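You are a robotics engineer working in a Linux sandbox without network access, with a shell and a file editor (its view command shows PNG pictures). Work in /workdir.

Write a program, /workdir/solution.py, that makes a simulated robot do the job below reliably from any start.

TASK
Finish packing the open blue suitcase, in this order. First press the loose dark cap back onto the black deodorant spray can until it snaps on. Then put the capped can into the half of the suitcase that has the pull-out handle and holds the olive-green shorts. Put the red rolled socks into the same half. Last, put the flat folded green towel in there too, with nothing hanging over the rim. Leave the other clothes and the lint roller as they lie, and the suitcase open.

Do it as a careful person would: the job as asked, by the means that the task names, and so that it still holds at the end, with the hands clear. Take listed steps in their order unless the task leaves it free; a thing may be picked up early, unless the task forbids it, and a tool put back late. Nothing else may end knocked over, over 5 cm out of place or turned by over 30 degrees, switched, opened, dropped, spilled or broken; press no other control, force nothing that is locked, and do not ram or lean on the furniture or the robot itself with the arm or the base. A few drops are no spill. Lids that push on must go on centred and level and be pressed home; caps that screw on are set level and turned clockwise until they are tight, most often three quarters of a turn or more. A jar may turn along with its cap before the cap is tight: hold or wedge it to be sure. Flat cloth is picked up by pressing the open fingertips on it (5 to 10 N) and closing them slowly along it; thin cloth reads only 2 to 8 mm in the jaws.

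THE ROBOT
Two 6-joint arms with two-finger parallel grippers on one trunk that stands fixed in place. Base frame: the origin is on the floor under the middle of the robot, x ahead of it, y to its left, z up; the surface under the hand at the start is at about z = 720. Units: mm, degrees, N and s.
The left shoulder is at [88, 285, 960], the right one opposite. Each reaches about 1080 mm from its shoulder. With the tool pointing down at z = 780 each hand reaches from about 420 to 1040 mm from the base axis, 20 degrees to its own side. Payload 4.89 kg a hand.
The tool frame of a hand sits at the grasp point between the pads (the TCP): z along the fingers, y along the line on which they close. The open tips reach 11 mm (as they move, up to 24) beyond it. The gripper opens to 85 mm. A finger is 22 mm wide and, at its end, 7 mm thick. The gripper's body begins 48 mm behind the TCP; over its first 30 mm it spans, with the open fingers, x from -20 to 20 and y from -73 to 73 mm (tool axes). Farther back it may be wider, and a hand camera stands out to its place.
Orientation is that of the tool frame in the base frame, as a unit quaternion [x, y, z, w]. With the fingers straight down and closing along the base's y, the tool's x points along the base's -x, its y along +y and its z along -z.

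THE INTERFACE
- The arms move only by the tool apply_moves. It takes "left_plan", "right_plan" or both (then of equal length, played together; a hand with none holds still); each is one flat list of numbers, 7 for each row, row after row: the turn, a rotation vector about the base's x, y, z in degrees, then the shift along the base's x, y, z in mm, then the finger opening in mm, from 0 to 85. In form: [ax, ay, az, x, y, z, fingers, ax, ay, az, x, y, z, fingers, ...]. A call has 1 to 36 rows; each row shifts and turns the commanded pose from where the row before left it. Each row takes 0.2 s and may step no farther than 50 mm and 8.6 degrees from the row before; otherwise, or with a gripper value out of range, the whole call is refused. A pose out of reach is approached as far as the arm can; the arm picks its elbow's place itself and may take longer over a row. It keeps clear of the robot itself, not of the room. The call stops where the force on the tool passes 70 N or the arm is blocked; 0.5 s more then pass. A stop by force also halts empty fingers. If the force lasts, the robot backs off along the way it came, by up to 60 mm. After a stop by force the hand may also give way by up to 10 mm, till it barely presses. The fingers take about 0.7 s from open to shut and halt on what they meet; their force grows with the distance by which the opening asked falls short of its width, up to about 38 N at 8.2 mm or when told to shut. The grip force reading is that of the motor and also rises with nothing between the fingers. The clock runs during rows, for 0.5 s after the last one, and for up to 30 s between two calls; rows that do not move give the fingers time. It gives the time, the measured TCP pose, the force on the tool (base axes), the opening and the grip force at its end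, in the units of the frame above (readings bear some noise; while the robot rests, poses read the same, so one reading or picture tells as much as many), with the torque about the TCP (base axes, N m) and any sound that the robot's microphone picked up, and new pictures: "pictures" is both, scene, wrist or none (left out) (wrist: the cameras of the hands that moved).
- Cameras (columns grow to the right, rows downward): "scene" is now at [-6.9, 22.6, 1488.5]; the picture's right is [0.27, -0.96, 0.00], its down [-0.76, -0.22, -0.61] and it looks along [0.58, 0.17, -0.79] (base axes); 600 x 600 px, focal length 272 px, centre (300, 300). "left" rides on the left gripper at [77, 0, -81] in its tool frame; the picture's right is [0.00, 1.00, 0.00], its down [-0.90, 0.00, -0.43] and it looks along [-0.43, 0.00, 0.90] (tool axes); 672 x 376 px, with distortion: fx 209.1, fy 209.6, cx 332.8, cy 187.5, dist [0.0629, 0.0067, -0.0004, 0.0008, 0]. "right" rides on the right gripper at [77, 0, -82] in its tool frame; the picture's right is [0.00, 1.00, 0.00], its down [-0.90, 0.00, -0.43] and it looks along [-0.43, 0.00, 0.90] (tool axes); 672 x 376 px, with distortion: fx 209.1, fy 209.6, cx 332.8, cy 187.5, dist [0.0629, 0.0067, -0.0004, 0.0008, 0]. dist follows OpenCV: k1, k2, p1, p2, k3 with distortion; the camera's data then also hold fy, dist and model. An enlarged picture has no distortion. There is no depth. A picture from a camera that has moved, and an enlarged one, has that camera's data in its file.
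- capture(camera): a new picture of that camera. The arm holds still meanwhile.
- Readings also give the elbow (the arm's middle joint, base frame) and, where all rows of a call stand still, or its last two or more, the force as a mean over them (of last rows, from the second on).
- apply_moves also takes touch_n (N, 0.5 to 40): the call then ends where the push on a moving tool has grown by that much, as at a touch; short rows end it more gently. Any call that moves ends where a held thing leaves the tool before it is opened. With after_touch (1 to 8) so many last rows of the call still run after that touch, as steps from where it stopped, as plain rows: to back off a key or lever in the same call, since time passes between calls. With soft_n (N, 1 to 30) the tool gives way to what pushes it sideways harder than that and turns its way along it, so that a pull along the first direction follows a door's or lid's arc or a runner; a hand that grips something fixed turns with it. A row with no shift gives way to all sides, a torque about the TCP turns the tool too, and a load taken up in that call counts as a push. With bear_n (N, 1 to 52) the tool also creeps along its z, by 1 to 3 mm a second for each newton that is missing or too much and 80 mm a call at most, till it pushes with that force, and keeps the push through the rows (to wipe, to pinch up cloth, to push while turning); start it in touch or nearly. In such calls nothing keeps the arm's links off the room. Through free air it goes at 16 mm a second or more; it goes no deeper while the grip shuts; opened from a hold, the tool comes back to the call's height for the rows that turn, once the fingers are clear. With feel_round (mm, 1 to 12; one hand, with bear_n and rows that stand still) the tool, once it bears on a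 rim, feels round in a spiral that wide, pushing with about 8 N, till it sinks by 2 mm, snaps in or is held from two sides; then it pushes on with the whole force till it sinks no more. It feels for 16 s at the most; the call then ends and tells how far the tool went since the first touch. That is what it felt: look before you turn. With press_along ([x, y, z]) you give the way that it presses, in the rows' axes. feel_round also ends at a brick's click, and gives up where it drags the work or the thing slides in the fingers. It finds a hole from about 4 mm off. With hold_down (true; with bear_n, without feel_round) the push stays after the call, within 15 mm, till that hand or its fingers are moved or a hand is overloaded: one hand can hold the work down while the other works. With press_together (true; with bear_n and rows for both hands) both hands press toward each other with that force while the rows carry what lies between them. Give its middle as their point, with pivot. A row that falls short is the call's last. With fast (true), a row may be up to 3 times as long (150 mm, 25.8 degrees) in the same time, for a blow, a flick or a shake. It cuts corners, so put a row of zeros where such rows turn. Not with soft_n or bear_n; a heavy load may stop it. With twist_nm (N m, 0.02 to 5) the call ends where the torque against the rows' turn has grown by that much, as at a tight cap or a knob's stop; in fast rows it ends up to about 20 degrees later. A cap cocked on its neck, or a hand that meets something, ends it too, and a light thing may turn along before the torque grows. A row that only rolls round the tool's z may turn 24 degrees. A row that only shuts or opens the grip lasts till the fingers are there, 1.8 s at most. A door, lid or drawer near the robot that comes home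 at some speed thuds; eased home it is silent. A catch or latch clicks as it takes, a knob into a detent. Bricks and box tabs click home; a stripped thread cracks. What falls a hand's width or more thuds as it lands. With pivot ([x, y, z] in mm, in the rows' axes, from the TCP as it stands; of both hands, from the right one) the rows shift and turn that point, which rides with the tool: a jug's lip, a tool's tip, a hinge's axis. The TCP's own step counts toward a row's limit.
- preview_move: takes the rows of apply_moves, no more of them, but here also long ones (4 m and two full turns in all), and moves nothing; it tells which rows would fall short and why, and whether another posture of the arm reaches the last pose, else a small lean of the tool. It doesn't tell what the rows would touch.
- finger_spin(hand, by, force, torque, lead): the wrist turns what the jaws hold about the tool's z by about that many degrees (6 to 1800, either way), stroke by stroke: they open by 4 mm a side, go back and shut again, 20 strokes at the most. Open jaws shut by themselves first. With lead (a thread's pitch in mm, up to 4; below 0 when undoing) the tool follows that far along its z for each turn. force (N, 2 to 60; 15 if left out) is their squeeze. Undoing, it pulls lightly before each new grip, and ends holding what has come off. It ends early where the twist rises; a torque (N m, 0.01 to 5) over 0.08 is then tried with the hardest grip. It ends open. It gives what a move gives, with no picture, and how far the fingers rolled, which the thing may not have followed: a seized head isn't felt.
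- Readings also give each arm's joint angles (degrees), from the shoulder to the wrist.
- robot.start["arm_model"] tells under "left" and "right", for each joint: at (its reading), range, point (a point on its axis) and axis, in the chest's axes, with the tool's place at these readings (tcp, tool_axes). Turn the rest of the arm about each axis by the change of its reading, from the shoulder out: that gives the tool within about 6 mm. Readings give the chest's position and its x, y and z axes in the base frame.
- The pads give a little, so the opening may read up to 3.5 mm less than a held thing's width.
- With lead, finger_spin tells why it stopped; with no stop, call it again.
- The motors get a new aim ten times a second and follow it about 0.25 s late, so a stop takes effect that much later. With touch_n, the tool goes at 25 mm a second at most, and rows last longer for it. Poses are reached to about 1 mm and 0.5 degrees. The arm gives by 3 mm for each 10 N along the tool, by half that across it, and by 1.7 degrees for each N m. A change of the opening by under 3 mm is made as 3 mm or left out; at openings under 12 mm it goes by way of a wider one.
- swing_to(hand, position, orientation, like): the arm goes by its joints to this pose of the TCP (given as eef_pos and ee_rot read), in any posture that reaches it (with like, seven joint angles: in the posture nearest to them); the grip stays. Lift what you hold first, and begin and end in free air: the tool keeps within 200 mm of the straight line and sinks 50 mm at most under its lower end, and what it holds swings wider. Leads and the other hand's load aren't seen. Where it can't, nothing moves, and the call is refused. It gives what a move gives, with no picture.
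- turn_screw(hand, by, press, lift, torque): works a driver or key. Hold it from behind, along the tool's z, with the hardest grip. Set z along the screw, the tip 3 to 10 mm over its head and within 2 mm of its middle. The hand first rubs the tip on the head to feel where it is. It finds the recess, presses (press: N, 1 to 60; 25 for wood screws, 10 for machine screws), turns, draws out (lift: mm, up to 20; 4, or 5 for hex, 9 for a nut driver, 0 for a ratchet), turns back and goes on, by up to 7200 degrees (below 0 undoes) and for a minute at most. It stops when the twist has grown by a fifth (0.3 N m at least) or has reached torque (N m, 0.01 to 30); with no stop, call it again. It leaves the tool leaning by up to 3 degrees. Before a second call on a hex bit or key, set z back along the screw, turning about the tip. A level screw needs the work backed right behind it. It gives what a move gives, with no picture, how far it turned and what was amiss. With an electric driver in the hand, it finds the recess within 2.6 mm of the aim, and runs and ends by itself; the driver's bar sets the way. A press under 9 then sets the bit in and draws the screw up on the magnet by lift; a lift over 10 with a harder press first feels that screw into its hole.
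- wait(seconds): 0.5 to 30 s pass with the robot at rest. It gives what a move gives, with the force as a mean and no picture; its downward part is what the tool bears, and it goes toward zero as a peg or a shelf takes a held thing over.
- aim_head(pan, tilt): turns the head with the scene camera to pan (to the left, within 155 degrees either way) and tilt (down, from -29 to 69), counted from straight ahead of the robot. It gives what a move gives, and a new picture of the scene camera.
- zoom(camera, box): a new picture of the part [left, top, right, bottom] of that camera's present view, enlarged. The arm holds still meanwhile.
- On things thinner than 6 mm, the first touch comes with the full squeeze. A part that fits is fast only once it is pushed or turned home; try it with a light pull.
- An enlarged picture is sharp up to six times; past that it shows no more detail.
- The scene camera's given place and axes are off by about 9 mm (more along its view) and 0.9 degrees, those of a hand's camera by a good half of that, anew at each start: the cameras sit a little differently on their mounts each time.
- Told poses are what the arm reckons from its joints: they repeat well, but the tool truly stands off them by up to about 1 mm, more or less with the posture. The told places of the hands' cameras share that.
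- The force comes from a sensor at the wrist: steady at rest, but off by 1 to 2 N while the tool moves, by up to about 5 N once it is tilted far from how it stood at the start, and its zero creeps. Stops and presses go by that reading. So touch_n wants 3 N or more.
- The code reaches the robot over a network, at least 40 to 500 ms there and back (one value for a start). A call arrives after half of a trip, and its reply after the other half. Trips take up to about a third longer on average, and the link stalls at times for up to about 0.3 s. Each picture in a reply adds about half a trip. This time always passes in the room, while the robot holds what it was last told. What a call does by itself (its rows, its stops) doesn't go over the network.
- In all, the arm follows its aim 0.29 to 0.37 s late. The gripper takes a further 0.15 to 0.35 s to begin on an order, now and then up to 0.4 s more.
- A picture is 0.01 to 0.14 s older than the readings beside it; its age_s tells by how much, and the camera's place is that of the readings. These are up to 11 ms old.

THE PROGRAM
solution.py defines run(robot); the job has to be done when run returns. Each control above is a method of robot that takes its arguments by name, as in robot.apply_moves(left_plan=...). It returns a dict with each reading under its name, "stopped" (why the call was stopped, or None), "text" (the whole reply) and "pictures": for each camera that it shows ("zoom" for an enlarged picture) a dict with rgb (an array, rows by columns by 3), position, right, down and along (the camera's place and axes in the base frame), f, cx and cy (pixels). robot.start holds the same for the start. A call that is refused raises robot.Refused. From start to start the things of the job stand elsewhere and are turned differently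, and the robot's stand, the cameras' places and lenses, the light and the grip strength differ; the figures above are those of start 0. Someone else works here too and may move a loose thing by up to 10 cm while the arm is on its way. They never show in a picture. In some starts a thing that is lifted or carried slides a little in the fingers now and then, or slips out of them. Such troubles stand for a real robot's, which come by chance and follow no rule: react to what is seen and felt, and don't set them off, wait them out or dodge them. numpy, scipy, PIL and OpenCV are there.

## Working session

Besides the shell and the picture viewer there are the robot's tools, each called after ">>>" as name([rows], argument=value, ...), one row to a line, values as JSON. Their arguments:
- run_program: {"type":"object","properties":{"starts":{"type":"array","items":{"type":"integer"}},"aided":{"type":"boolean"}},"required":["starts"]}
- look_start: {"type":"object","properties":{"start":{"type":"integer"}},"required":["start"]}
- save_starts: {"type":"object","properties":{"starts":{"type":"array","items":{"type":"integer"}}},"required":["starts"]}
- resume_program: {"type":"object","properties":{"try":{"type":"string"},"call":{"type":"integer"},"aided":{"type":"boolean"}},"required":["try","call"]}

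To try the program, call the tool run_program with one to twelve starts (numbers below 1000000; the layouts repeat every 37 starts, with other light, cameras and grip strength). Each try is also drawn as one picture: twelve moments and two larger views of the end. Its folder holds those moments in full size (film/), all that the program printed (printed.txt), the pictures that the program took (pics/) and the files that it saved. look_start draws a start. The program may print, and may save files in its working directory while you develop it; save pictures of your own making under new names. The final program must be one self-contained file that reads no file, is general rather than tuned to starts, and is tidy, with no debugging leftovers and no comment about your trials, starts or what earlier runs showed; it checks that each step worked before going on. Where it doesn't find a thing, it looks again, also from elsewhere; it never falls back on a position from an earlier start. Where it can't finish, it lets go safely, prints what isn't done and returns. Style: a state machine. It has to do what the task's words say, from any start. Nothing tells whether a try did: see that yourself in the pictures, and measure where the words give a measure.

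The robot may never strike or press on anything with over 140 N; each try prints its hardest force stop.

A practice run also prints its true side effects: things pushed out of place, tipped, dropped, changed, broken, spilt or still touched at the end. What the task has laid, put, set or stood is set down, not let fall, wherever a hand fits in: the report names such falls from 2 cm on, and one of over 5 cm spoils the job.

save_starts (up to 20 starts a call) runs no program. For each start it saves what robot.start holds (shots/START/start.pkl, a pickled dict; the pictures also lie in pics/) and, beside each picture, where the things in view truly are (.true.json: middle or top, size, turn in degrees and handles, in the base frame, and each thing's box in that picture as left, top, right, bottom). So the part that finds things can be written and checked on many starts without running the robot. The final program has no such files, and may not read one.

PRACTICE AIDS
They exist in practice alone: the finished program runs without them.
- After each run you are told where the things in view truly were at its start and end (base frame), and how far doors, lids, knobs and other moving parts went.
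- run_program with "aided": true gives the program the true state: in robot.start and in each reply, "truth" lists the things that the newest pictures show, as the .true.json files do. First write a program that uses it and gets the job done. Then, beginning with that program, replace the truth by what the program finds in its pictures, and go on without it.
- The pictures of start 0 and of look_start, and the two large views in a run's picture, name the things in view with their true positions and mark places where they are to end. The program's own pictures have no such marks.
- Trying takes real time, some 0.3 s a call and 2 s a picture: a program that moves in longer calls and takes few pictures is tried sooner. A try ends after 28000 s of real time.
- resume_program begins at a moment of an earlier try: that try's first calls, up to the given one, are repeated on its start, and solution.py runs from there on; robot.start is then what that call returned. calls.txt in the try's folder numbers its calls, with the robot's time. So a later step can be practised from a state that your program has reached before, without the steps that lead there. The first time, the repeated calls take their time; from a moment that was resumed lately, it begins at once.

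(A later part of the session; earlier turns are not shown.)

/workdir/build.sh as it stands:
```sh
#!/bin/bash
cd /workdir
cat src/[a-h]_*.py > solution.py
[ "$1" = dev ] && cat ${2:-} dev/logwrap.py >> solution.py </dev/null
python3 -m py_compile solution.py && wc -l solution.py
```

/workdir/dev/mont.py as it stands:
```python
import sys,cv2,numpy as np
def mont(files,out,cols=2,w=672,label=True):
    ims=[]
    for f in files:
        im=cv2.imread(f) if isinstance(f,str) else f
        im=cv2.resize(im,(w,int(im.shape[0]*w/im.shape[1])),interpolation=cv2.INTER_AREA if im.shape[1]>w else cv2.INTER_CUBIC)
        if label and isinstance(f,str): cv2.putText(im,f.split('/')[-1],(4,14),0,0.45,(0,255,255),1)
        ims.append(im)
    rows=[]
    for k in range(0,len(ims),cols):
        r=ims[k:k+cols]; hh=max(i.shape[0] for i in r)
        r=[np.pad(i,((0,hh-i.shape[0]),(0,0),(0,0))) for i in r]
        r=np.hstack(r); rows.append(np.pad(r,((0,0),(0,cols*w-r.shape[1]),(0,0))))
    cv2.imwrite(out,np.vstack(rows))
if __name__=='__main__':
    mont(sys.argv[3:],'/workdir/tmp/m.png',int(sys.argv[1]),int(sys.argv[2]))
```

View /workdir/tmp/m.png

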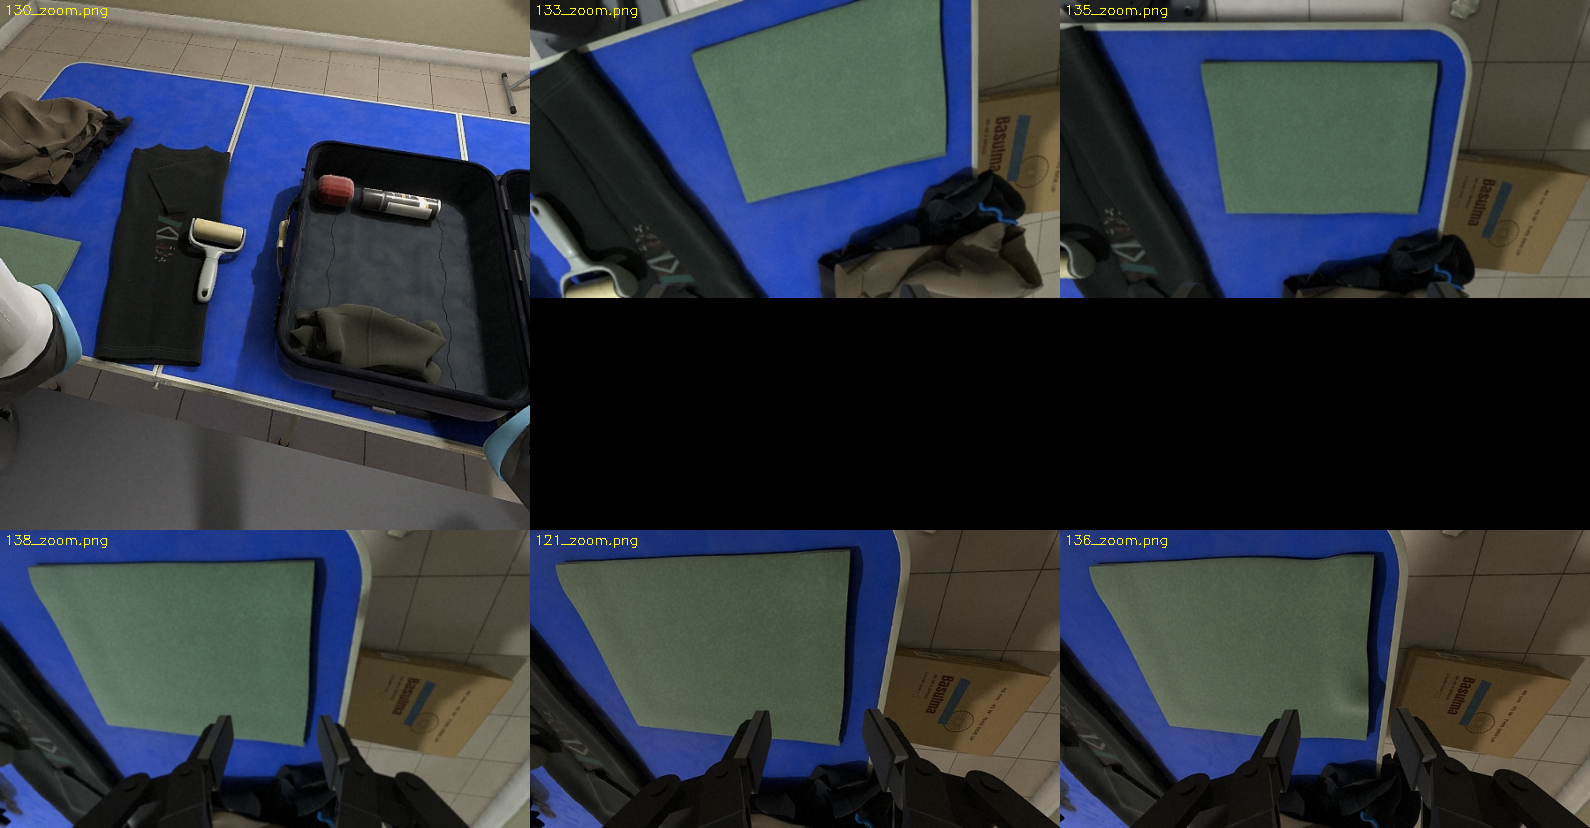

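```bash
cd /workdir && cat dev/probe.py; cat > solution.py <<'EOF'
def run(robot):
    s = robot.start
    print({k: s.get(k) for k in ("left_eef_pos", "left_gripper_width", "left_grasp_force", "left_contact_force")})
    robot.aim_head(pan=20, tilt=48)
    robot.zoom(camera="scene", box=[100, 100, 500, 500])
    robot.capture(camera="left")
    robot.capture(camera="right")
EOF
```

```text
def run(robot):
    s = robot.start
    print(s['text'][:900])
    r = robot.capture(camera='scene')
    print([(t['name'], t['centre'], t.get('tilt')) for t in r.get('truth') or [] if t['name'] in ('deodorant can', 'lid')])
    robot.capture(camera='left'); robot.capture(camera='right')
```

>>> resume_program(try="051_start1094", call=114)

```text
start 1094: the program ran to its end; ended at 301 s after 4 calls; force stops 0; side effects: towel is still touched; picture: runs/052_start1094/film.png
truly, at the start (base frame, mm): deodorant can middle [273.0, 69.0, 797.0], turned 175.0 degrees; suitcase middle [561.0, -184.0, 780.0], turned -90.0 degrees; clean rolled socks middle [750.0, 70.0, 748.0]; folded towel middle [402.0, 600.0, 725.0], its own corners [[507.0, 751.0, 723.0], [499.0, 749.0, 729.0], [500.0, 451.0, 728.0], [503.0, 453.0, 723.0]], 53% lying open; baggage label middle [578.0, 17.0, 816.0], its own corners [[547.0, 16.0, 794.0], [618.0, 19.0, 798.0], [587.0, 17.0, 829.0], [564.0, 17.0, 835.0]], 24% lying open; olive shorts middle [381.0, -156.0, 770.0], its own corners (two of the hem, then the upper outer ends) [[308.0, -39.0, 792.0], [308.0, -257.0, 756.0], [466.0, -234.0, 747.0], [423.0, -24.0, 747.0]], the middle of its top edge [424.0, -155.0, 747.0], 27% lying open; lint roller middle [505.0, 158.0, 745.0], turned -86.0 degrees; grey lint roller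 roll middle [582.0, 163.0, 748.0], turned to -0.7 degrees (shut 0.0, open 360.0); suitcase pull handle middle [457.0, -198.0, 734.0], slid to 0.0 (shut 0.0, open 400.0); dirt-bike t-shirt middle [589.0, 277.0, 726.0], its own corners (two of the hem, then the upper outer ends) [[279.0, 222.0, 731.0], [278.0, 219.0, 727.0], [778.0, 245.0, 725.0], [758.0, 372.0, 732.0]], the middle of its top edge [858.0, 323.0, 722.0], 51% lying open; first lock dial middle [378.0, 2.0, 782.0], turned to 144.0 degrees (shut 0.0, open 324.0); lid middle [400.0, 60.0, 741.0], turned -90.0 degrees
truly, at the end (base frame, mm): deodorant can middle [738.0, -219.0, 770.0], turned 0.0 degrees; suitcase middle [561.0, -184.0, 780.0], turned -90.0 degrees; clean rolled socks middle [742.0, -71.0, 774.0]; folded towel middle [586.0, -331.0, 961.0], its own corners [[630.0, -290.0, 869.0], [626.0, -296.0, 1076.0], [660.0, -344.0, 869.0], [533.0, -370.0, 749.0]], 16% lying open; lock-side suitcase hook middle [405.0, -810.0, 815.0], turned to 90.0 degrees (shut 0.0, open 90.0); suitcase lid middle [562.0, -603.0, 750.0], turned to 180.0 degrees (shut 0.0, open 180.0); lid middle [738.0, -152.0, 770.0], turned 180.0 degrees
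truly, parts that move: grey lint roller roll turns from 0 (shut) to 360 (open) degrees: -0.7 at the start, -0.7 to -0.7 on the way, -0.7 at the end; suitcase pull handle slides from 0 (shut) to 400 (open) mm: 0 at the start, 0 to 0 on the way, 0 at the end; first lock dial turns from 0 (shut) to 324 (open) degrees: 144 at the start, 144 to 144 on the way, 144 at the end; suitcase lid turns from 0 (shut) to 180 (open) degrees: 180 at the start, 180 to 180 on the way, 180 at the end; pull handle release button slides from 0 (shut) to 4 (open) mm: -0 at the start, -0 to -0 on the way, -0 at the end; back left wheel turns from 0 (shut) to 360 (open) degrees: -0 at the start, -0 to -0 on the way, -0 at the end; lid inner wheel turns from 0 (shut) to 360 (open) degrees: 0 at the start, 0 to 0 on the way, 0 at the end; lock-side suitcase hook turns from 0 (shut) to 90 (open) degrees: 90 at the start, 90 to 90 on the way, 90 at the end
{'left_eef_pos': [593.5, -311.8, 1161.2], 'left_gripper_width': 13.7, 'left_grasp_force': 26.7, 'left_contact_force': [-0.4, 0.4, -1.2]}
```

```bash
cd /workdir && ls runs/052_start1094/pics | grep png; python3 dev/mont.py 2 700 $(ls runs/052_start1094/pics/*.png | tail -4)
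```

```text
148_scene.png
149_zoom.png
150_left.png
151_right.png
```

View /workdir/tmp/m.png

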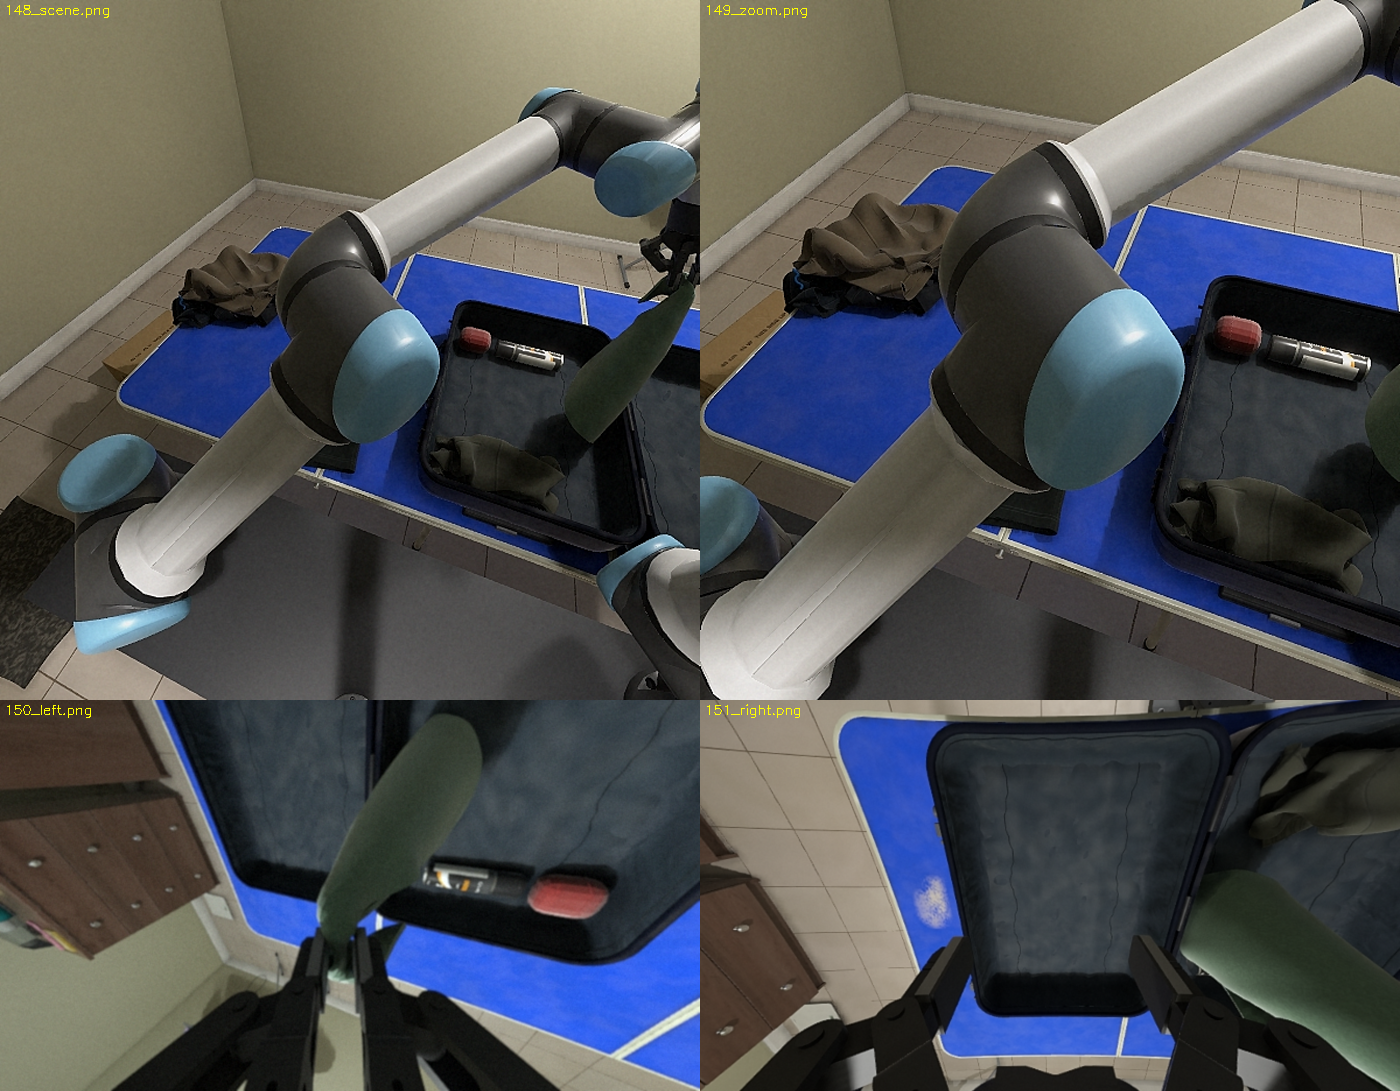

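```bash
cd /workdir && ./build.sh && cmp solution.py tmp/solution_051.py; cat dev/logwrap.py; cat dev/log.py; ls runs/*/log.jsonl | wc -l; cat src/b_arm.py
```

```text
1505 solution.py


import json as _json, traceback as _tb, time as _time
_SHORT = {'deodorant can': 'can', 'lid': 'cap', 'clean rolled socks': 'socks', 'folded towel': 'towel'}
class _Logged:
    def __init__(s, robot):
        s.r = robot; s.start = robot.start; s.Refused = robot.Refused; s.n = 0; s.f = open('log.jsonl', 'w'); s.known = {}; s.t = 0; s.put('start', {}, robot.start)
    def put(s, name, kw, r):
        d = {k: v for k, v in r.items() if k not in ('pictures', 'text', 'arm_model')}
        d.update(n=s.n, call=name, kw={k: (v if not k.endswith('plan') else len(v) // 7) for k, v in kw.items()}, pics=list(r.get('pictures') or {}),
                 heard=[l for l in r['text'].splitlines() if l.startswith('heard')], state=STATE[0], notes=NOTES[:])
        del NOTES[:]; s.t = r.get('t', s.t)
        for t in r.get('truth') or []: s.known[_SHORT.get(t['name'], t['name'])] = t
        s.f.write(_json.dumps(d, default=lambda o: np.asarray(o).tolist()) + '\n'); s.f.flush()
    def __getattr__(s, name):
        def f(**kw):
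            r = getattr(s.r, name)(**kw); s.n += 1; s.put(name, kw, r); return r
        return f
STATE = ['']; NOTES = []
_run = run
def run(robot):
    L = _Logged(robot)
    for name in dir(Job):
        fn = getattr(Job, name)
        if name.upper() in State.__members__:
            def wrap(fn=fn, name=name):
                def g(self):
                    STATE[0] = name
                    try: return fn(self)
                    except Exception as e:
                        NOTES.append(f'! {type(e).__name__} {e}'); print('call', L.n, 't', L.t, end=' '); raise
                return g
            setattr(Job, name, wrap())
    def desc(name, t):
        if t is None: return 'None'
        k = L.known.get(name); sh = {id(BARE_CAN): 'bare', id(CAPPED_CAN): 'capped', id(CAP): 'cap', id(CAN_TOP): 'top'}.get(id(t.shape), '')
        return f"{sh} {t.centre.round(1).tolist()} {('up' if t.axis[2] > 0 else 'down') if t.upright else round(azimuth(t.axis))}{' flat' * int(getattr(t, 'flat', 0))}" + (f" err {(t.centre - k['centre']).round(1).tolist()}" if k else '')
    _best = best
    def best_(picture, things, least):
        sc = sorted((fit(picture, t) for t in things), reverse=True); NOTES.append('best ' + ' '.join(f'{v:.2f}' for v in sc[:2])); return _best(picture, things, least)
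    globals()['best'] = best_
    _spot = Eyes.spot
    def spot(self, name, camera, place, reach):
        t = _spot(self, name, camera, place, reach); NOTES.append(f'spot {name} {camera.name} {desc(name, t)}'); return t
    Eyes.spot = spot
    _check = Eyes.check
    def check(self, name, *a):
        d = _check(self, name, *a); NOTES.append(f'check {name} {d:.1f} {desc(name, self.seen[name])}')
        if d > 20: print('moved', name, round(d), 'call', L.n)
        return d
    Eyes.check = check
    _move = Planner.move
    def move(self, *a):
        m = _move(self, *a); NOTES.append(f'plan {m.arm.name} o{m.grip.opening} sl{m.grip.slant} room {m.room:.0f} z {m.grasp[1][:, 2].round(2).tolist()} goal {m.goal.centre.round().tolist()}'); return m
    Planner.move = move
    _cal = HandCamera.calibrate
    def cal(self, half, can):
        c = _cal(self, half, can); NOTES.append(f"calib {self.error.round(2).tolist()} {desc('can', Thing(c, UP))}"); return c
    HandCamera.calibrate = cal
    t0 = _time.process_time()
    try: _run(L)
    finally:
        L.n += 1; L.put('end', {}, {'text': ''}); print('end', STATE[0], 't', L.t, 'calls', L.n, 'cpu', round(_time.process_time() - t0))
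import sys,json,glob
def find(run):
    return run if '_' in run else sorted(glob.glob(f'/workdir/runs/*_start{run}'))[-1].split('/')[-1]
def load(run): return [json.loads(l) for l in open(f'/workdir/runs/{find(run)}/log.jsonl')]
SHORT={'deodorant can':'can','lid':'cap','clean rolled socks':'socks','folded towel':'towel'}
def show(run,a=0,b=999,names=('can','cap'),moves=True):
    for d in load(run):
        if not a<=d['n']<=b: continue
        if d.get('notes'): print('     >',' ; '.join(d['notes']))
        if not moves or d['call']=='end': continue
        kw=d['kw']; h='right' if 'right_plan' in kw or kw.get('camera')=='right' else 'left'
        T=' '.join(f"{SHORT[t['name']]}{[int(v) for v in t['centre']]}t{t.get('tilt','')}".replace(' ','') for t in d.get('truth') or [] if SHORT.get(t['name']) in names)
        if d['call'] in('zoom','capture'): print(d['n'],d['call'],kw['camera'],*d['heard'],T); continue
        print(d['n'],d['t'],d['state'],*(['R'] if h=='right' else []),*([] if d['call']=='apply_moves' else [d['call']]),' '.join(f'{k[:5]}={v}' for k,v in kw.items() if 'plan' not in k),str(d.get(h+'_eef_pos')).replace(' ',''),'Fz',d.get(h+'_contact_force')[2],'w',d.get(h+'_gripper_width'),(d.get('stopped') or '')[:25],*d['heard'],T)
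if __name__=='__main__':
    a=sys.argv; show(a[1],int(a[2]),int(a[3]),a[4].split(',') if len(a)>4 else ('can','cap'),not(len(a)>4 and a[4]=='notes'))
116


# ---------------------------------------------------------------- the arms

class Failed(Exception):
    """A step did not work out; the message says why."""


class Slipped(Failed):
    """What a hand held has left its fingers."""

    def __init__(self, name, place):
        super().__init__(f"the {name} slipped out of the fingers")
        self.name, self.place = name, place


class Arm:
    """One arm: its reach, its motions and its latest readings."""

    def __init__(self, link, name):
        self.link, self.name = link, name
        self.side = 1.0 if name == "left" else -1.0
        self.base = np.array([60.0, 420.0 * self.side, SHOULDER_Z])
        self.opening = OPEN
        self.holding = None
        self.missed = []                # poses at which a grasp went wrong
        self.rest = (np.array([430.0, 640.0 * self.side, 1100.0]), tool_axes(180.0))

    def reading(self, key):
        return self.link.readings[f"{self.name}_{key}"]

    @property
    def place(self):
        return np.array(self.reading("eef_pos"), float)

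    @property
    def axes(self):
        return Rotation.from_quat(self.reading("ee_rot")).as_matrix()

    @property
    def width(self):
        return float(self.reading("gripper_width"))

    def _wrist(self, place, pointing):
        """The wrist's centre, the arm plane's outward and sideways directions, and the wrist's axis."""
        centre = place - WRIST_TO_TCP * pointing
        distance = max(apart(centre, self.base), WRIST_SIDE)
        outward = heading(azimuth(centre - self.base) + self.side * math.degrees(math.asin(WRIST_SIDE / distance)))
        sideways = np.cross(UP, outward)
        return centre, outward, sideways, np.cross(pointing, sideways)

    def roll(self, place, axes):
        """The last joint's angle at a pose."""
        zero = -unit(self._wrist(place, axes[:, 2])[3])
        return math.degrees(math.atan2(np.cross(zero, axes[:, 0]) @ axes[:, 2], zero @ axes[:, 0]))

    def ease(self, place, axes):
        """How far a pose lies inside the arm's reach, roughly in mm; below 0 it lies outside."""
        centre, outward, _, axis = self._wrist(place, axes[:, 2])
        arm = centre - WRIST_AHEAD * unit(axis) - self.base
        stretch = math.hypot(arm @ outward, arm[2])
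        return min(UPPER_ARM + FOREARM - 3.0 - stretch, stretch - 180.0, apart(centre, self.base) - 215.0,
                   3.0 * (170.0 - abs(self.roll(place, axes))), 200.0 * (np.linalg.norm(axis) - 0.35))

    def misses(self, place, axes):
        """How often a grasp at much this pose has gone wrong."""
        return sum(np.linalg.norm(place - p) < 20.0 and np.trace(axes.T @ a) > 2.95 for p, a in self.missed)

    def shape(self, place, axes, opening):
        """Balls (centres, radii) that cover the hand, its camera and the wrist at a pose."""
        half, tip = opening / 2.0, tip_reach(opening)
        finger = [(x, half + 4.0, tip - z, 5.0) for x in (-6.0, 6.0) for z in (5.0, 17.0, 29.0)]
        finger += [(0.0, half + 11.0, tip - 42.0, 14.0), (0.0, 0.75 * half + 22.0, tip - 62.0, 20.0),
                   (0.0, 0.25 * half + 42.0, -76.0, 20.0), (0.0, 20.0, -70.0, 20.0)]
        balls = np.array([(x, s * y, z, r) for x, y, z, r in finger for s in (-1.0, 1.0)]
                         + [(0.0, 0.0, -112.0, 42.0), (0.0, 0.0, -160.0, 46.0), (0.0, 0.0, -WRIST_TO_TCP, 62.0),
                            (82.0, 0.0, -93.0, 26.0), (55.0, 0.0, -110.0, 14.0)])
        centre, _, sideways, axis = self._wrist(place, axes[:, 2])
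        inner = centre - WRIST_AHEAD * unit(axis)
        joints = [inner, inner + self.side * 127.0 * sideways]
        return np.vstack([place + balls[:, :3] @ axes.T, joints]), np.append(balls[:, 3], [62.0, 62.0])

    def _between(self, start, end, share):
        """The pose part way between two others, the last joint turning within its range."""
        (p0, a0), (p1, a1) = start, end
        place, pointing = p0 + share * (p1 - p0), unit(a0[:, 2] + share * (a1[:, 2] - a0[:, 2]))
        roll = (1.0 - share) * self.roll(p0, a0) + share * self.roll(p1, a1)
        x = turned(pointing, roll) @ -unit(self._wrist(place, pointing)[3])
        return place, np.column_stack([x, np.cross(pointing, x), pointing])

    def _leg(self, start, end, step):
        """Rows from one pose to another."""
        turn = Rotation.from_matrix(end[1] @ start[1].T).as_rotvec(degrees=True)
        if np.linalg.norm(turn) < 30.0 and abs(self.roll(*start) - self.roll(*end)) < 180.0:
            count = max(1, math.ceil(np.linalg.norm(end[0] - start[0]) / step), math.ceil(np.linalg.norm(turn) / 7.0))
            return [[*(turn / count), *((end[0] - start[0]) / count), self.opening]] * count
        count = max(4, math.ceil(np.linalg.norm(end[0] - start[0]) / step))
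        while True:
            poses = [self._between(start, end, share) for share in np.linspace(0.0, 1.0, count + 1)]
            rows = [[*Rotation.from_matrix(b[1] @ a[1].T).as_rotvec(degrees=True), *(b[0] - a[0]), self.opening]
                    for a, b in zip(poses, poses[1:])]
            if max(np.linalg.norm(row[:3]) for row in rows) <= 8.0:
                return rows
            count += 2

    def _play(self, rows, **options):
        """Runs rows, in as many calls as they need, and tells why they stopped early, if they did."""
        for first in range(0, len(rows), 36):
            plan = [float(v) for row in rows[first:first + 36] for v in row]
            stopped = self.link.call("apply_moves", **{f"{self.name}_plan": plan}, **options)["stopped"]
            if self.holding and ("left the tool" in (stopped or "") or self.width < self.holding[1]):
                name, self.holding = self.holding[0], None
                raise Slipped(name, self.place)
            if stopped:
                return stopped
        return None

    def _rows(self, poses, step):
        rows, last = [], (self.place, self.axes)
        for place, axes in poses:
            pose = (np.array(place, float), last[1] if axes is None else axes)
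            rows += self._leg(last, pose, step)
            last = pose
        return rows

    def follow(self, poses, step=45.0):
        """Goes through poses (place, axes or None) in free air."""
        stopped = self._play(self._rows(poses, step))
        if stopped and np.linalg.norm(self.place - poses[-1][0]) > 10.0:
            raise Failed(f"the {self.name} arm was stopped on its way ({stopped})")

    def go(self, place, axes=None, step=45.0):
        self.follow([(place, axes)], step)

    def settle(self, place, axes):
        """Goes to a pose and takes up what is left of the way."""
        self.go(place, axes, 25.0)
        if np.linalg.norm(self.place - place) > 1.2:
            self.go(place, axes, 25.0)

    def feel_to(self, place, force, step=5.0):
        """Moves slowly toward a place; tells whether it touched something first."""
        touched = self._play(self._rows([(place, None)], step), touch_n=force) is not None
        if not touched and np.linalg.norm(self.place - place) > 10.0:
            raise Failed(f"the {self.name} arm fell short of its aim")
        return touched

    def bear(self, force, rows, openings=()):
        """Pushes along the tool with this force, standing still or while the fingers shut."""
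        plan = [[0.0] * 6 + [self.opening]] * rows + [[0.0] * 6 + [width] for width in openings]
        self.opening = plan[-1][-1]
        self._play(plan, bear_n=force)

    def drag(self, shift, force):
        """Moves level while it pushes down with this force."""
        self._play(self._rows([(self.place + shift, None)], 4.0), bear_n=force)

    def fingers(self, opening):
        """Opens or shuts the fingers and waits till they rest."""
        self.opening = float(opening)
        self._play([[0.0] * 6 + [self.opening]])
        if abs(self.width - opening) > 2.0 and self.reading("grasp_force") < 15.0:
            self.link.call("wait", seconds=0.8)

    def let_go(self, opening):
        self.holding = None
        self.fingers(opening)

    def travel(self, place, axes, height=TRAVEL_Z, step=45.0):
        """Goes to a pose by a way that keeps at least this high; down among the things it feels its way."""
        centres, radii = self.shape(place, axes, self.opening)
        above = place + max(CLEAR_Z - (centres[:, 2] - radii).min(), 0.0) * UP
        start, poses = self.place, []
        if apart(start, place) > 25.0 or Rotation.from_matrix(axes @ self.axes.T).magnitude() > 0.2:
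            if start[2] < height - 5.0:
                poses.append((at_height(start, height), None))
            if above[2] < height - 5.0:
                poses.append((at_height(place, height), axes))
        self.follow(poses + [(above, axes)], step)
        if above[2] > place[2] + 1.0 and self.feel_to(place, 6.0):
            raise Failed(f"the {self.name} hand met something on its way down")

    def park(self):
        if np.linalg.norm(self.place - self.rest[0]) > 5.0:
            self.travel(*self.rest)


class Link:
    """Passes calls on to the robot, keeps its latest readings and sounds, and lets one arm work at a time."""

    def __init__(self, robot):
        self.robot = robot
        self.readings = dict(robot.start)
        self.heard = []
        self.arms = Arm(self, "left"), Arm(self, "right")

    @property
    def snapped(self):
        """Whether the cap was heard to snap on, and not to pop off since."""
        return self.heard[-1:] == ["snap"]

    def use(self, arm):
        if arm is not self.arm:
            self.arm.park()
        self.arm = arm
        return arm

    def park(self):
        for arm in self.arms:
            arm.park()

    def call(self, control, **arguments):
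        reply = getattr(self.robot, control)(**arguments)
        self.readings.update(reply)
        for line in reply["text"].splitlines():
            if line.startswith("heard"):
                self.heard += re.findall("snap|pop", line)
        return reply
```

```bash
cd /workdir && cat > tmp/pinchstat.py <<'EOF'
import json,glob,numpy as np
for f in sorted(glob.glob('/workdir/runs/*/log.jsonl')):
    run=f.split('/')[-2]
    if int(run[:3])<15: continue
    L=[json.loads(l) for l in open(f)]
    out=[]
    for i,d in enumerate(L):
        if d['state']=='take_towel' and d['call']=='wait' and L[i-1]['kw'].get('bear_n'):
            p=L[i-1]; t=L[i-2]
            after=[x.get('left_gripper_width') for x in L[i+1:i+3]]
            out.append(f"b{p['kw']['bear_n']:.0f} touch{t['left_eef_pos'][2]:.1f} z{d['left_eef_pos'][2]:.1f} dt{p['t']-t['t']:.1f} w{d['left_gripper_width']} {after}")
    if not out: continue
    tw=[t for d in L for t in (d.get('truth') or []) if t['name']=='folded towel']
    s=''
    if tw:
        t=tw[-1]; c=t.get('corners')
        if c:
            c=np.array(c); s=f"gaps {np.linalg.norm(c[0]-c[1]):.0f} {np.linalg.norm(c[2]-c[3]):.0f} len {np.linalg.norm(c[1]-c[2]):.0f} "
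        s+=str({k:v for k,v in t.items() if 'open' in k or k=='size'})
    print(run,' | '.join(out),s)
EOF
python3 tmp/pinchstat.py | cut -c1-230
```

```text
015_start1 b9 touch744.6 z749.0 dt8.0 w6.8 [6.0, 5.6] gaps 295 292 len 205 {'lies_open': 0.48}
015_start2 b9 touch744.7 z748.9 dt5.6 w6.7 [6.4, 6.1] gaps 260 293 len 183 {'lies_open': 0.44}
016_start100 b9 touch744.6 z749.1 dt4.8 w18.0 [7.6, 7.6] gaps 255 292 len 120 {'lies_open': 0.42}
016_start101 b9 touch744.4 z748.3 dt6.0 w8.7 [7.5, 6.9] gaps 269 288 len 193 {'lies_open': 0.43}
016_start102 b9 touch745.0 z747.4 dt3.2 w34.0 [6.5, 6.5] gaps 123 238 len 308 {'lies_open': 0.51}
016_start103 b9 touch744.4 z748.3 dt7.0 w7.2 [6.4, 6.0] gaps 269 264 len 142 {'lies_open': 0.39}
016_start105 b9 touch744.0 z748.3 dt8.1 w7.2 [6.8, 6.8] gaps 258 281 len 139 {'lies_open': 0.4}
016_start106 b9 touch743.9 z747.9 dt10.4 w7.5 [6.4, 6.0] gaps 288 284 len 132 {'lies_open': 0.46}
016_start107 b9 touch744.9 z748.7 dt10.1 w8.0 [6.3, 6.3] gaps 358 292 len 121 {'lies_open': 0.45}
016_start108 b9 touch744.6 z749.1 dt5.6 w7.2 [6.4, 6.0] gaps 234 294 len 181 {'lies_open': 0.45}
016_start13 b9 touch744.4 z748.7 dt4.4 w22.1 [10.1, 10.1] gaps 232 288 len 191 {'lies_open': 0.43}
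019_start104 b9 touch744.4 z749.1 dt10.5 w7.1 [6.9, 6.4] gaps 294 281 len 137 {'lies_open': 0.43}
019_start200 b9 touch744.4 z750.3 dt7.4 w10.8 [6.4, 6.4] gaps 237 274 len 198 {'lies_open': 0.39}
019_start201 b9 touch744.8 z748.7 dt10.4 w7.3 [4.8, 4.8] gaps 251 280 len 137 {'lies_open': 0.41}
019_start202 b9 touch745.0 z748.8 dt11.9 w6.8 [6.0, 4.4] gaps 147 120 len 289 {'lies_open': 0.38}
019_start203 b9 touch744.3 z748.7 dt13.0 w8.4 [7.9, 7.7] gaps 290 285 len 198 {'lies_open': 0.5}
019_start204 b9 touch744.6 z748.8 dt5.3 w16.4 [6.4, 6.0] gaps 297 297 len 153 {'lies_open': 0.48}
019_start205 b9 touch744.9 z749.2 dt12.0 w7.9 [7.3, 6.8] gaps 216 289 len 189 {'lies_open': 0.42}
019_start206 b9 touch745.0 z748.9 dt11.1 w8.5 [6.8, 6.5] gaps 242 286 len 198 {'lies_open': 0.45}
020_start11 b9 touch744.7 z749.7 dt12.2 w8.4 [7.6, 7.1] | b6 touch1100.4 z1100.4 dt6.0 w85.3 [85.3, 85.3] gaps 156 143 len 151 {'lies_open': 0.25}
020_start3 b9 touch744.6 z748.7 dt8.0 w8.2 [6.8, 6.5] gaps 255 294 len 175 {'lies_open': 0.4}
020_start4 b9 touch744.7 z752.4 dt6.3 w8.7 [4.7, 4.7] gaps 227 287 len 200 {'lies_open': 0.36}
020_start5 b9 touch744.4 z749.0 dt5.6 w7.6 [7.2, 0.0] | b6 touch768.6 z769.8 dt5.5 w7.6 [6.5, 5.1] gaps 139 190 len 184 {'lies_open': 0.33}
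020_start7 b9 touch745.5 z751.0 dt5.6 w18.9 [13.6, 13.6] | b6 touch768.6 z769.9 dt6.1 w11.5 [9.7, 8.7] gaps 149 111 len 231 {'lies_open': 0.3}
020_start9 b9 touch744.7 z750.7 dt6.2 w11.5 [6.5, 6.5] | b6 touch774.9 z775.7 dt5.3 w9.9 [6.8, 5.3] gaps 250 219 len 129 {'lies_open': 0.26}
021_start12 b9 touch744.9 z749.3 dt5.9 w8.8 [6.4, 5.6] gaps 259 293 len 177 {'lies_open': 0.49}
022_start1 b9 touch744.6 z748.4 dt7.8 w7.7 [6.8, 6.5] gaps 221 293 len 143 {'lies_open': 0.41}
022_start6 b9 touch745.1 z749.0 dt5.7 w7.2 [6.5, 6.0] gaps 290 295 len 196 {'lies_open': 0.51}
023_start0 b9 touch743.9 z748.1 dt10.7 w8.0 [6.8, 6.5] gaps 158 188 len 295 {'lies_open': 0.45}
023_start2 b9 touch744.9 z749.2 dt10.7 w8.1 [7.2, 6.7] gaps 221 286 len 196 {'lies_open': 0.43}
023_start4 b9 touch744.7 z748.1 dt4.2 w23.6 [4.3, 4.3] gaps 240 288 len 192 {'lies_open': 0.46}
024_start310 b9 touch745.0 z751.1 dt5.7 w7.6 [7.3, 6.7] gaps 219 291 len 186 {'lies_open': 0.45}
024_start311 b9 touch743.9 z748.2 dt10.7 w6.9 [6.0, 4.8] gaps 274 288 len 139 {'lies_open': 0.46}
024_start312 b9 touch745.1 z749.6 dt5.2 w9.6 [6.8, 6.4] gaps 251 216 len 200 {'lies_open': 0.41}
024_start313 b9 touch744.4 z748.9 dt8.6 w6.8 [6.0, 5.5] gaps 296 291 len 184 {'lies_open': 0.51}
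024_start314 b9 touch744.1 z748.3 dt10.9 w6.8 [6.4, 5.9] gaps 260 295 len 201 {'lies_open': 0.47}
024_start315 b9 touch745.0 z749.0 dt12.7 w8.4 [7.6, 7.3] gaps 230 284 len 196 {'lies_open': 0.43}
024_start316 b9 touch744.6 z751.0 dt6.5 w6.8 [4.8, 4.4] gaps 281 296 len 199 {'lies_open': 0.46}
024_start317 b9 touch744.8 z749.4 dt10.7 w6.8 [6.0, 5.5] gaps 293 282 len 169 {'lies_open': 0.45}
024_start318 b9 touch744.7 z749.0 dt6.0 w9.3 [9.3, 6.9] gaps 202 291 len 196 {'lies_open': 0.43}
024_start319 b9 touch744.7 z748.6 dt5.6 w7.7 [7.3, 6.6] gaps 209 289 len 160 {'lies_open': 0.37}
026_start1029 b6 touch747.4 z753.6 dt7.5 w9.4 [9.4, 9.1] gaps 161 124 len 195 {'lies_open': 0.26}
026_start1030 b9 touch744.5 z753.9 dt5.7 w7.2 [5.2, 5.2] gaps 292 239 len 159 {'lies_open': 0.43}
026_start1031 b9 touch745.4 z749.0 dt5.2 w14.9 [7.3, 6.8] gaps 247 283 len 204 {'lies_open': 0.45}
027_start1029 b9 touch744.4 z748.9 dt12.8 w7.7 [6.6, 6.6] gaps 277 295 len 202 {'lies_open': 0.5}
027_start1030 b9 touch744.8 z749.8 dt13.1 w6.8 [4.8, 4.4] gaps 258 243 len 192 {'lies_open': 0.46}
027_start1031 b9 touch745.1 z749.0 dt4.6 w16.7 [6.8, 6.8] gaps 269 297 len 177 {'lies_open': 0.46}
027_start143 b9 touch744.8 z749.6 dt6.0 w7.9 [7.6, 7.2] gaps 264 290 len 132 {'lies_open': 0.38}
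027_start68 b9 touch744.9 z749.1 dt10.4 w7.5 [7.2, 6.8] gaps 231 285 len 192 {'lies_open': 0.41}
027_start69 b9 touch744.5 z748.5 dt11.2 w8.4 [7.1, 6.9] gaps 240 290 len 138 {'lies_open': 0.39}
034_start1041 b9 touch744.6 z748.5 dt7.3 w7.2 [6.0, 5.2] gaps 121 189 len 292 {'lies_open': 0.46}
034_start2016 b9 touch744.6 z752.1 dt6.5 w8.8 [5.2, 4.8] gaps 232 290 len 179 {'lies_open': 0.36}
034_start2036 b9 touch744.6 z748.6 dt10.4 w8.1 [7.3, 6.8] gaps 245 298 len 200 {'lies_open': 0.45}
034_start2046 b9 touch744.4 z751.2 dt7.3 w10.8 [6.4, 6.4] gaps 247 295 len 202 {'lies_open': 0.4}
034_start2051 b9 touch745.0 z749.5 dt6.0 w6.8 [6.0, 6.0] gaps 295 288 len 198 {'lies_open': 0.43}
034_start2054 b9 touch744.5 z748.5 dt10.6 w7.6 [6.7, 6.7] gaps 262 289 len 137 {'lies_open': 0.39}
034_start2078 b9 touch745.6 z750.0 dt5.5 w7.2 [6.8, 6.5] gaps 260 292 len 193 {'lies_open': 0.38}
034_start2083 b9 touch744.7 z748.7 dt10.3 w8.0 [7.6, 7.2] gaps 290 294 len 192 {'lies_open': 0.47}
034_start2086 b9 touch744.9 z748.8 dt10.1 w8.8 [7.5, 7.1] gaps 289 288 len 182 {'lies_open': 0.48}
034_start2089 b9 touch744.4 z748.3 dt8.2 w6.5 [6.1, 5.1] gaps 294 276 len 123 {'lies_open': 0.42}
035_start2016 b9 touch744.6 z748.8 dt12.9 w7.6 [4.4, 4.0] gaps 220 249 len 191 {'lies_open': 0.36}
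035_start2046 b9 touch744.6 z748.6 dt10.6 w6.0 [20.8, 20.8] | b9 touch743.2 z746.1 dt3.4 w35.6 [4.8, 4.8] gaps 166 205 len 290 {'lies_open': 0.44}
035_start2051 b9 touch745.0 z749.4 dt6.0 w10.8 [7.6, 7.2] gaps 186 97 len 291 {'lies_open': 0.39}
037_start1056 b9 touch744.7 z748.0 dt4.4 w24.8 [4.8, 4.8] gaps 163 173 len 228 {'lies_open': 0.46}
042_start1056 b9 touch744.8 z749.0 dt10.6 w8.0 [7.2, 6.8] gaps 270 291 len 179 {'lies_open': 0.42}
043_start11 b9 touch744.7 z749.0 dt5.3 w10.5 [7.6, 7.6] gaps 219 279 len 201 {'lies_open': 0.42}
043_start12 b9 touch745.4 z748.7 dt5.8 w7.2 [6.0, 6.0] gaps 136 147 len 284 {'lies_open': 0.35}
043_start14 b9 touch744.6 z749.0 dt12.6 w7.8 [6.7, 6.3] gaps 242 291 len 158 {'lies_open': 0.42}
043_start16 b9 touch744.2 z751.2 dt8.5 w11.1 [8.1, 7.8] gaps 116 178 len 298 {'lies_open': 0.45}
043_start22 b9 touch744.4 z748.5 dt13.8 w7.3 [5.9, 5.9] gaps 283 295 len 201 {'lies_open': 0.45}
043_start24 b9 touch744.1 z749.5 dt10.4 w7.7 [6.5, 5.3] gaps 257 286 len 180 {'lies_open': 0.43}
043_start3 b9 touch744.8 z750.0 dt7.9 w5.4 [20.1, 20.1] | b9 touch745.8 z750.7 dt6.0 w4.4 [19.0, 19.0] | b9 touch746.4 z752.3 dt6.1 w4.1 [18.7, 18.7] | b6 touch753.4 z756.3 dt6.0 w0.0 [15.0, 15.0] | b6 touch753.8 z757.9 dt6.0 w4.1
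043_start7 b9 touch745.2 z749.3 dt6.0 w8.7 [7.1, 7.1] gaps 291 268 len 185 {'lies_open': 0.47}
043_start8 b9 touch744.9 z748.5 dt11.9 w8.8 [8.1, 8.1] gaps 246 253 len 131 {'lies_open': 0.36}
044_start29 b9 touch744.5 z749.2 dt10.5 w8.1 [7.2, 6.8] gaps 280 297 len 199 {'lies_open': 0.48}
047_start1074 b9 touch744.2 z748.7 dt10.7 w7.7 [6.7, 6.7] gaps 252 296 len 202 {'lies_open': 0.49}
050_start0 b9 touch744.2 z748.1 dt12.5 w6.8 [6.5, 6.1] gaps 268 280 len 128 {'lies_open': 0.41}
050_start17 b9 touch744.4 z749.4 dt10.4 w7.6 [6.4, 6.4] gaps 276 294 len 180 {'lies_open': 0.44}
050_start20 b9 touch744.6 z748.6 dt5.4 w7.2 [5.6, 5.6] gaps 291 292 len 151 {'lies_open': 0.47}
050_start27 b9 touch744.2 z747.4 dt3.9 w25.5 [4.9, 4.9] gaps 257 283 len 133 {'lies_open': 0.4}
050_start35 b9 touch744.1 z748.8 dt6.0 w9.2 [6.0, 5.6] gaps 292 292 len 154 {'lies_open': 0.5}
050_start9 b9 touch744.5 z751.6 dt5.9 w9.3 [4.7, 4.7] gaps 178 238 len 147 {'lies_open': 0.34}
```

```bash
cd /workdir && cat > tmp/pinch2.py <<'EOF'
import json,glob,collections
C=collections.Counter()
for f in sorted(glob.glob('/workdir/runs/*/log.jsonl')):
    run=f.split('/')[-2]
    if int(run[:3])<15: continue
    L=[json.loads(l) for l in open(f)]
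    for i,d in enumerate(L):
        if d['state']=='take_towel' and d['call']=='wait' and L[i-1]['kw'].get('bear_n'):
            p=L[i-1]; t=L[i-2]
            C[(p.get('stopped') or '')[:60]]+=1
            if p.get('stopped') or d['left_gripper_width']>12:
                print(run,i-1,f"dt{p['t']-t['t']:.1f}",'w',p['left_gripper_width'],d['left_gripper_width'],'gf',p['left_grasp_force'],d['left_grasp_force'],'F',p['left_contact_force'],d['left_contact_force'],p.get('stopped'))
print(C)
EOF
python3 tmp/pinch2.py | cut -c1-260
```

```text
016_start100 109 dt4.8 w 26.6 18.0 gf 0.7 4.4 F [-0.5, -0.3, 2.2] [-0.3, -2.1, 4.6] stopped in row 13 (left hand): the held thing left the tool; the commanded pose is now the measured one
016_start102 103 dt3.2 w 43.2 34.0 gf 0.5 1.8 F [-0.3, -1.2, 0.7] [-0.6, -1.3, 2.9] stopped in row 9 (left hand): the held thing left the tool; the commanded pose is now the measured one
016_start13 206 dt4.4 w 28.8 22.1 gf 0.0 3.0 F [0.3, 0.4, 2.2] [0.4, -1.1, 4.6] stopped in row 12 (left hand): the held thing left the tool; the commanded pose is now the measured one
019_start204 106 dt5.3 w 22.4 16.4 gf 0.4 2.2 F [-0.8, 0.3, 2.1] [0.2, -0.8, 3.5] stopped in row 14 (left hand): the held thing left the tool; the commanded pose is now the measured one
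020_start11 104 dt6.0 w 85.3 85.3 gf 0.1 0.1 F [0.4, -0.1, -0.3] [0.3, -0.3, -0.4] None
020_start7 92 dt5.6 w 18.9 18.9 gf 21.1 21.1 F [0.8, -0.6, 9.2] [0.9, -0.4, 9.4] None
023_start4 121 dt4.2 w 31.9 23.6 gf 0.2 5.3 F [0.6, 0.1, 2.4] [0.7, -0.5, 4.7] stopped in row 12 (left hand): the held thing left the tool; the commanded pose is now the measured one
024_start312 109 dt5.2 w 18.4 9.6 gf 0.5 5.8 F [0.2, 1.1, 3.2] [1.6, -1.2, 4.5] stopped in row 15 (left hand): the held thing left the tool; the commanded pose is now the measured one
026_start1031 98 dt5.2 w 23.2 14.9 gf 0.1 5.2 F [-0.5, 1.6, 1.2] [-0.1, -1.1, 3.4] stopped in row 14 (left hand): the held thing left the tool; the commanded pose is now the measured one
027_start1031 104 dt4.6 w 27.3 16.7 gf 0.1 3.3 F [0.8, 1.2, 1.8] [0.5, -0.7, 4.8] stopped in row 13 (left hand): the held thing left the tool; the commanded pose is now the measured one
035_start2046 110 dt3.4 w 38.8 35.6 gf 1.1 2.1 F [0.0, 1.7, 2.5] [0.3, -0.3, 3.7] stopped in row 9 (left hand): the held thing left the tool; the commanded pose is now the measured one
037_start1056 122 dt4.4 w 32.0 24.8 gf 0.3 2.1 F [-0.4, 1.5, 1.8] [-0.9, -0.4, 3.6] stopped in row 12 (left hand): the held thing left the tool; the commanded pose is now the measured one
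050_start27 113 dt3.9 w 34.5 25.5 gf 0.4 3.4 F [0.7, 1.0, 1.6] [0.2, -1.1, 5.0] stopped in row 11 (left hand): the held thing left the tool; the commanded pose is now the measured one
Counter({'': 80, 'stopped in row 12 (left hand): the held thing left the tool;': 3, 'stopped in row 13 (left hand): the held thing left the tool;': 2, 'stopped in row 9 (left hand): the held thing left the tool; ': 2, 'stopped in row 14 (left hand): the held t
```

```bash
cd /workdir && cat > solution.py <<'EOF'
def run(robot):
    print(robot.start["text"][:700])
EOF
cat dev/mkresume.py
```

```text
"""python3 dev/mkresume.py RUN -> tmp/inject.py (cap already snapped, hand camera calibrated as in RUN)"""
import sys
exec(open('/workdir/dev/env.py').read())
open('/workdir/tmp/inject.py','w').write(f'''

_init = Link.__init__
def _resumed(self, robot):
    _init(self, robot); self.heard = ['snap']
    w = [self.readings[h + '_gripper_width'] for h in ('left', 'right')]
    self.call('apply_moves', left_plan=[0.0] * 6 + [min(85.0, w[0])], right_plan=[0.0] * 6 + [min(85.0, w[1])], pictures='both')
Link.__init__ = _resumed
_cinit = HandCamera.__init__
def _cal0(self, link, arm):
    _cinit(self, link, arm)
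    if arm.name == 'left': self.error = np.array({calib(sys.argv[1]).tolist()})
HandCamera.__init__ = _cal0
''')
```

>>> resume_program(try="051_start1094", call=111)

```text
start 1094: the program ran to its end; ended at 284 s after 0 calls; force stops 0; side effects: towel is still touched; picture: runs/053_start1094/film.png
truly, at the start (base frame, mm): deodorant can middle [273.0, 69.0, 797.0], turned 175.0 degrees; suitcase middle [561.0, -184.0, 780.0], turned -90.0 degrees; clean rolled socks middle [750.0, 70.0, 748.0]; folded towel middle [402.0, 600.0, 725.0], its own corners [[507.0, 751.0, 723.0], [499.0, 749.0, 729.0], [500.0, 451.0, 728.0], [503.0, 453.0, 723.0]], 53% lying open; baggage label middle [578.0, 17.0, 816.0], its own corners [[547.0, 16.0, 794.0], [618.0, 19.0, 798.0], [587.0, 17.0, 829.0], [564.0, 17.0, 835.0]], 24% lying open; olive shorts middle [381.0, -156.0, 770.0], its own corners (two of the hem, then the upper outer ends) [[308.0, -39.0, 792.0], [308.0, -257.0, 756.0], [466.0, -234.0, 747.0], [423.0, -24.0, 747.0]], the middle of its top edge [424.0, -155.0, 747.0], 27% lying open; lint roller middle [505.0, 158.0, 745.0], turned -86.0 degrees; grey lint roller roll middle [582.0, 163.0, 748.0], turned to -0.7 degrees (shut 0.0, open 360.0); suitcase pull handle middle [457.0, -198.0, 734.0], slid to 0.0 (shut 0.0, open 400.0); dirt-bike t-shirt middle [589.0, 277.0, 726.0], its own corners (two of the hem, then the upper outer ends) [[279.0, 222.0, 731.0], [278.0, 219.0, 727.0], [778.0, 245.0, 725.0], [758.0, 372.0, 732.0]], the middle of its top edge [858.0, 323.0, 722.0], 51% lying open; first lock dial middle [378.0, 2.0, 782.0], turned to 144.0 degrees (shut 0.0, open 324.0); lid middle [400.0, 60.0, 741.0], turned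 -90.0 degrees
truly, at the end (base frame, mm): deodorant can middle [738.0, -219.0, 770.0], turned 0.0 degrees; suitcase middle [561.0, -184.0, 780.0], turned -90.0 degrees; clean rolled socks middle [742.0, -71.0, 774.0]; folded towel middle [402.0, 609.0, 726.0], its own corners [[499.0, 759.0, 723.0], [496.0, 756.0, 729.0], [499.0, 460.0, 728.0], [502.0, 462.0, 723.0]], 52% lying open; long end of the drawcord middle [651.0, 831.0, 738.0]; charcoal shorts middle [708.0, 788.0, 719.0], its own corners (two of the hem, then the upper outer ends) [[572.0, 742.0, 755.0], [882.0, 675.0, 722.0], [903.0, 797.0, 736.0], [611.0, 860.0, 597.0]], the middle of its top edge [764.0, 827.0, 668.0], 28% lying open; lock-side suitcase hook middle [405.0, -810.0, 815.0], turned to 90.0 degrees (shut 0.0, open 90.0); trousers middle [768.0, 710.0, 769.0], its own corners (two of the hem, then the upper outer ends) [[630.0, 572.0, 786.0], [807.0, 538.0, 801.0], [850.0, 746.0, 740.0], [649.0, 842.0, 735.0]], the middle of its top edge [800.0, 784.0, 769.0], 21% lying open; suitcase lid middle [562.0, -603.0, 750.0], turned to 180.0 degrees (shut 0.0, open 180.0); flower-print t-shirt middle [766.0, 610.0, 739.0], its own corners (two of the hem, then the upper outer ends) [[791.0, 647.0, 727.0], [638.0, 686.0, 761.0], [675.0, 567.0, 742.0], [923.0, 637.0, 732.0]], the middle of its top edge [910.0, 547.0, 722.0], 22% lying open
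truly, parts that move: grey lint roller roll turns from 0 (shut) to 360 (open) degrees: -0.7 at the start, -0.7 to -0.7 on the way, -0.7 at the end; suitcase pull handle slides from 0 (shut) to 400 (open) mm: 0 at the start, 0 to 0 on the way, 0 at the end; first lock dial turns from 0 (shut) to 324 (open) degrees: 144 at the start, 144 to 144 on the way, 144 at the end; suitcase lid turns from 0 (shut) to 180 (open) degrees: 180 at the start, 180 to 180 on the way, 180 at the end; pull handle release button slides from 0 (shut) to 4 (open) mm: -0 at the start, -0 to -0 on the way, -0 at the end; back left wheel turns from 0 (shut) to 360 (open) degrees: -0 at the start, -0 to -0 on the way, -0 at the end; lid inner wheel turns from 0 (shut) to 360 (open) degrees: 0 at the start, 0 to 0 on the way, 0 at the end; lock-side suitcase hook turns from 0 (shut) to 90 (open) degrees: 90 at the start, 90 to 90 on the way, 90 at the end
t: 283.6
left_eef_pos: [398.6, 733.5, 745.9]
left_ee_rot: [0.0, 0.997, -0.074, 0.002]
left_contact_force: [0.0, -0.4, 1.5]
left_mean force: [-1.72, 2.66, 8.45]
left_moment: [-0.05, -0.01, 0.01]
left_gripper_width: 42.0
left_grasp_force: 1.0
left_joint angles: [-61.9, 25.5, 0.0, 126.3, 144.4, 85.9, -62.3]
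left_elbow: [151.8, 578.0, 1343.9]
right_eef_pos: [429.6, -640.5, 1100.2]
right_ee_rot: [0.001, 1.0, 0.001, 0.001]
right_contact_force: [0.2, -0.6, -1.0]
right_mean force: [-0.19, -0.36, -0.81]
right_moment: [0.09, 0.03, 0.0]
right_gripper_width: 85.2
right_grasp_force: 0.0
right_joint angles: [-49.0, -11.1, 0.0, 106.2, 95.1, 89.9, -48.9]
right_elbow: [12.1, -354.0, 1377.0]
left joints allow
```

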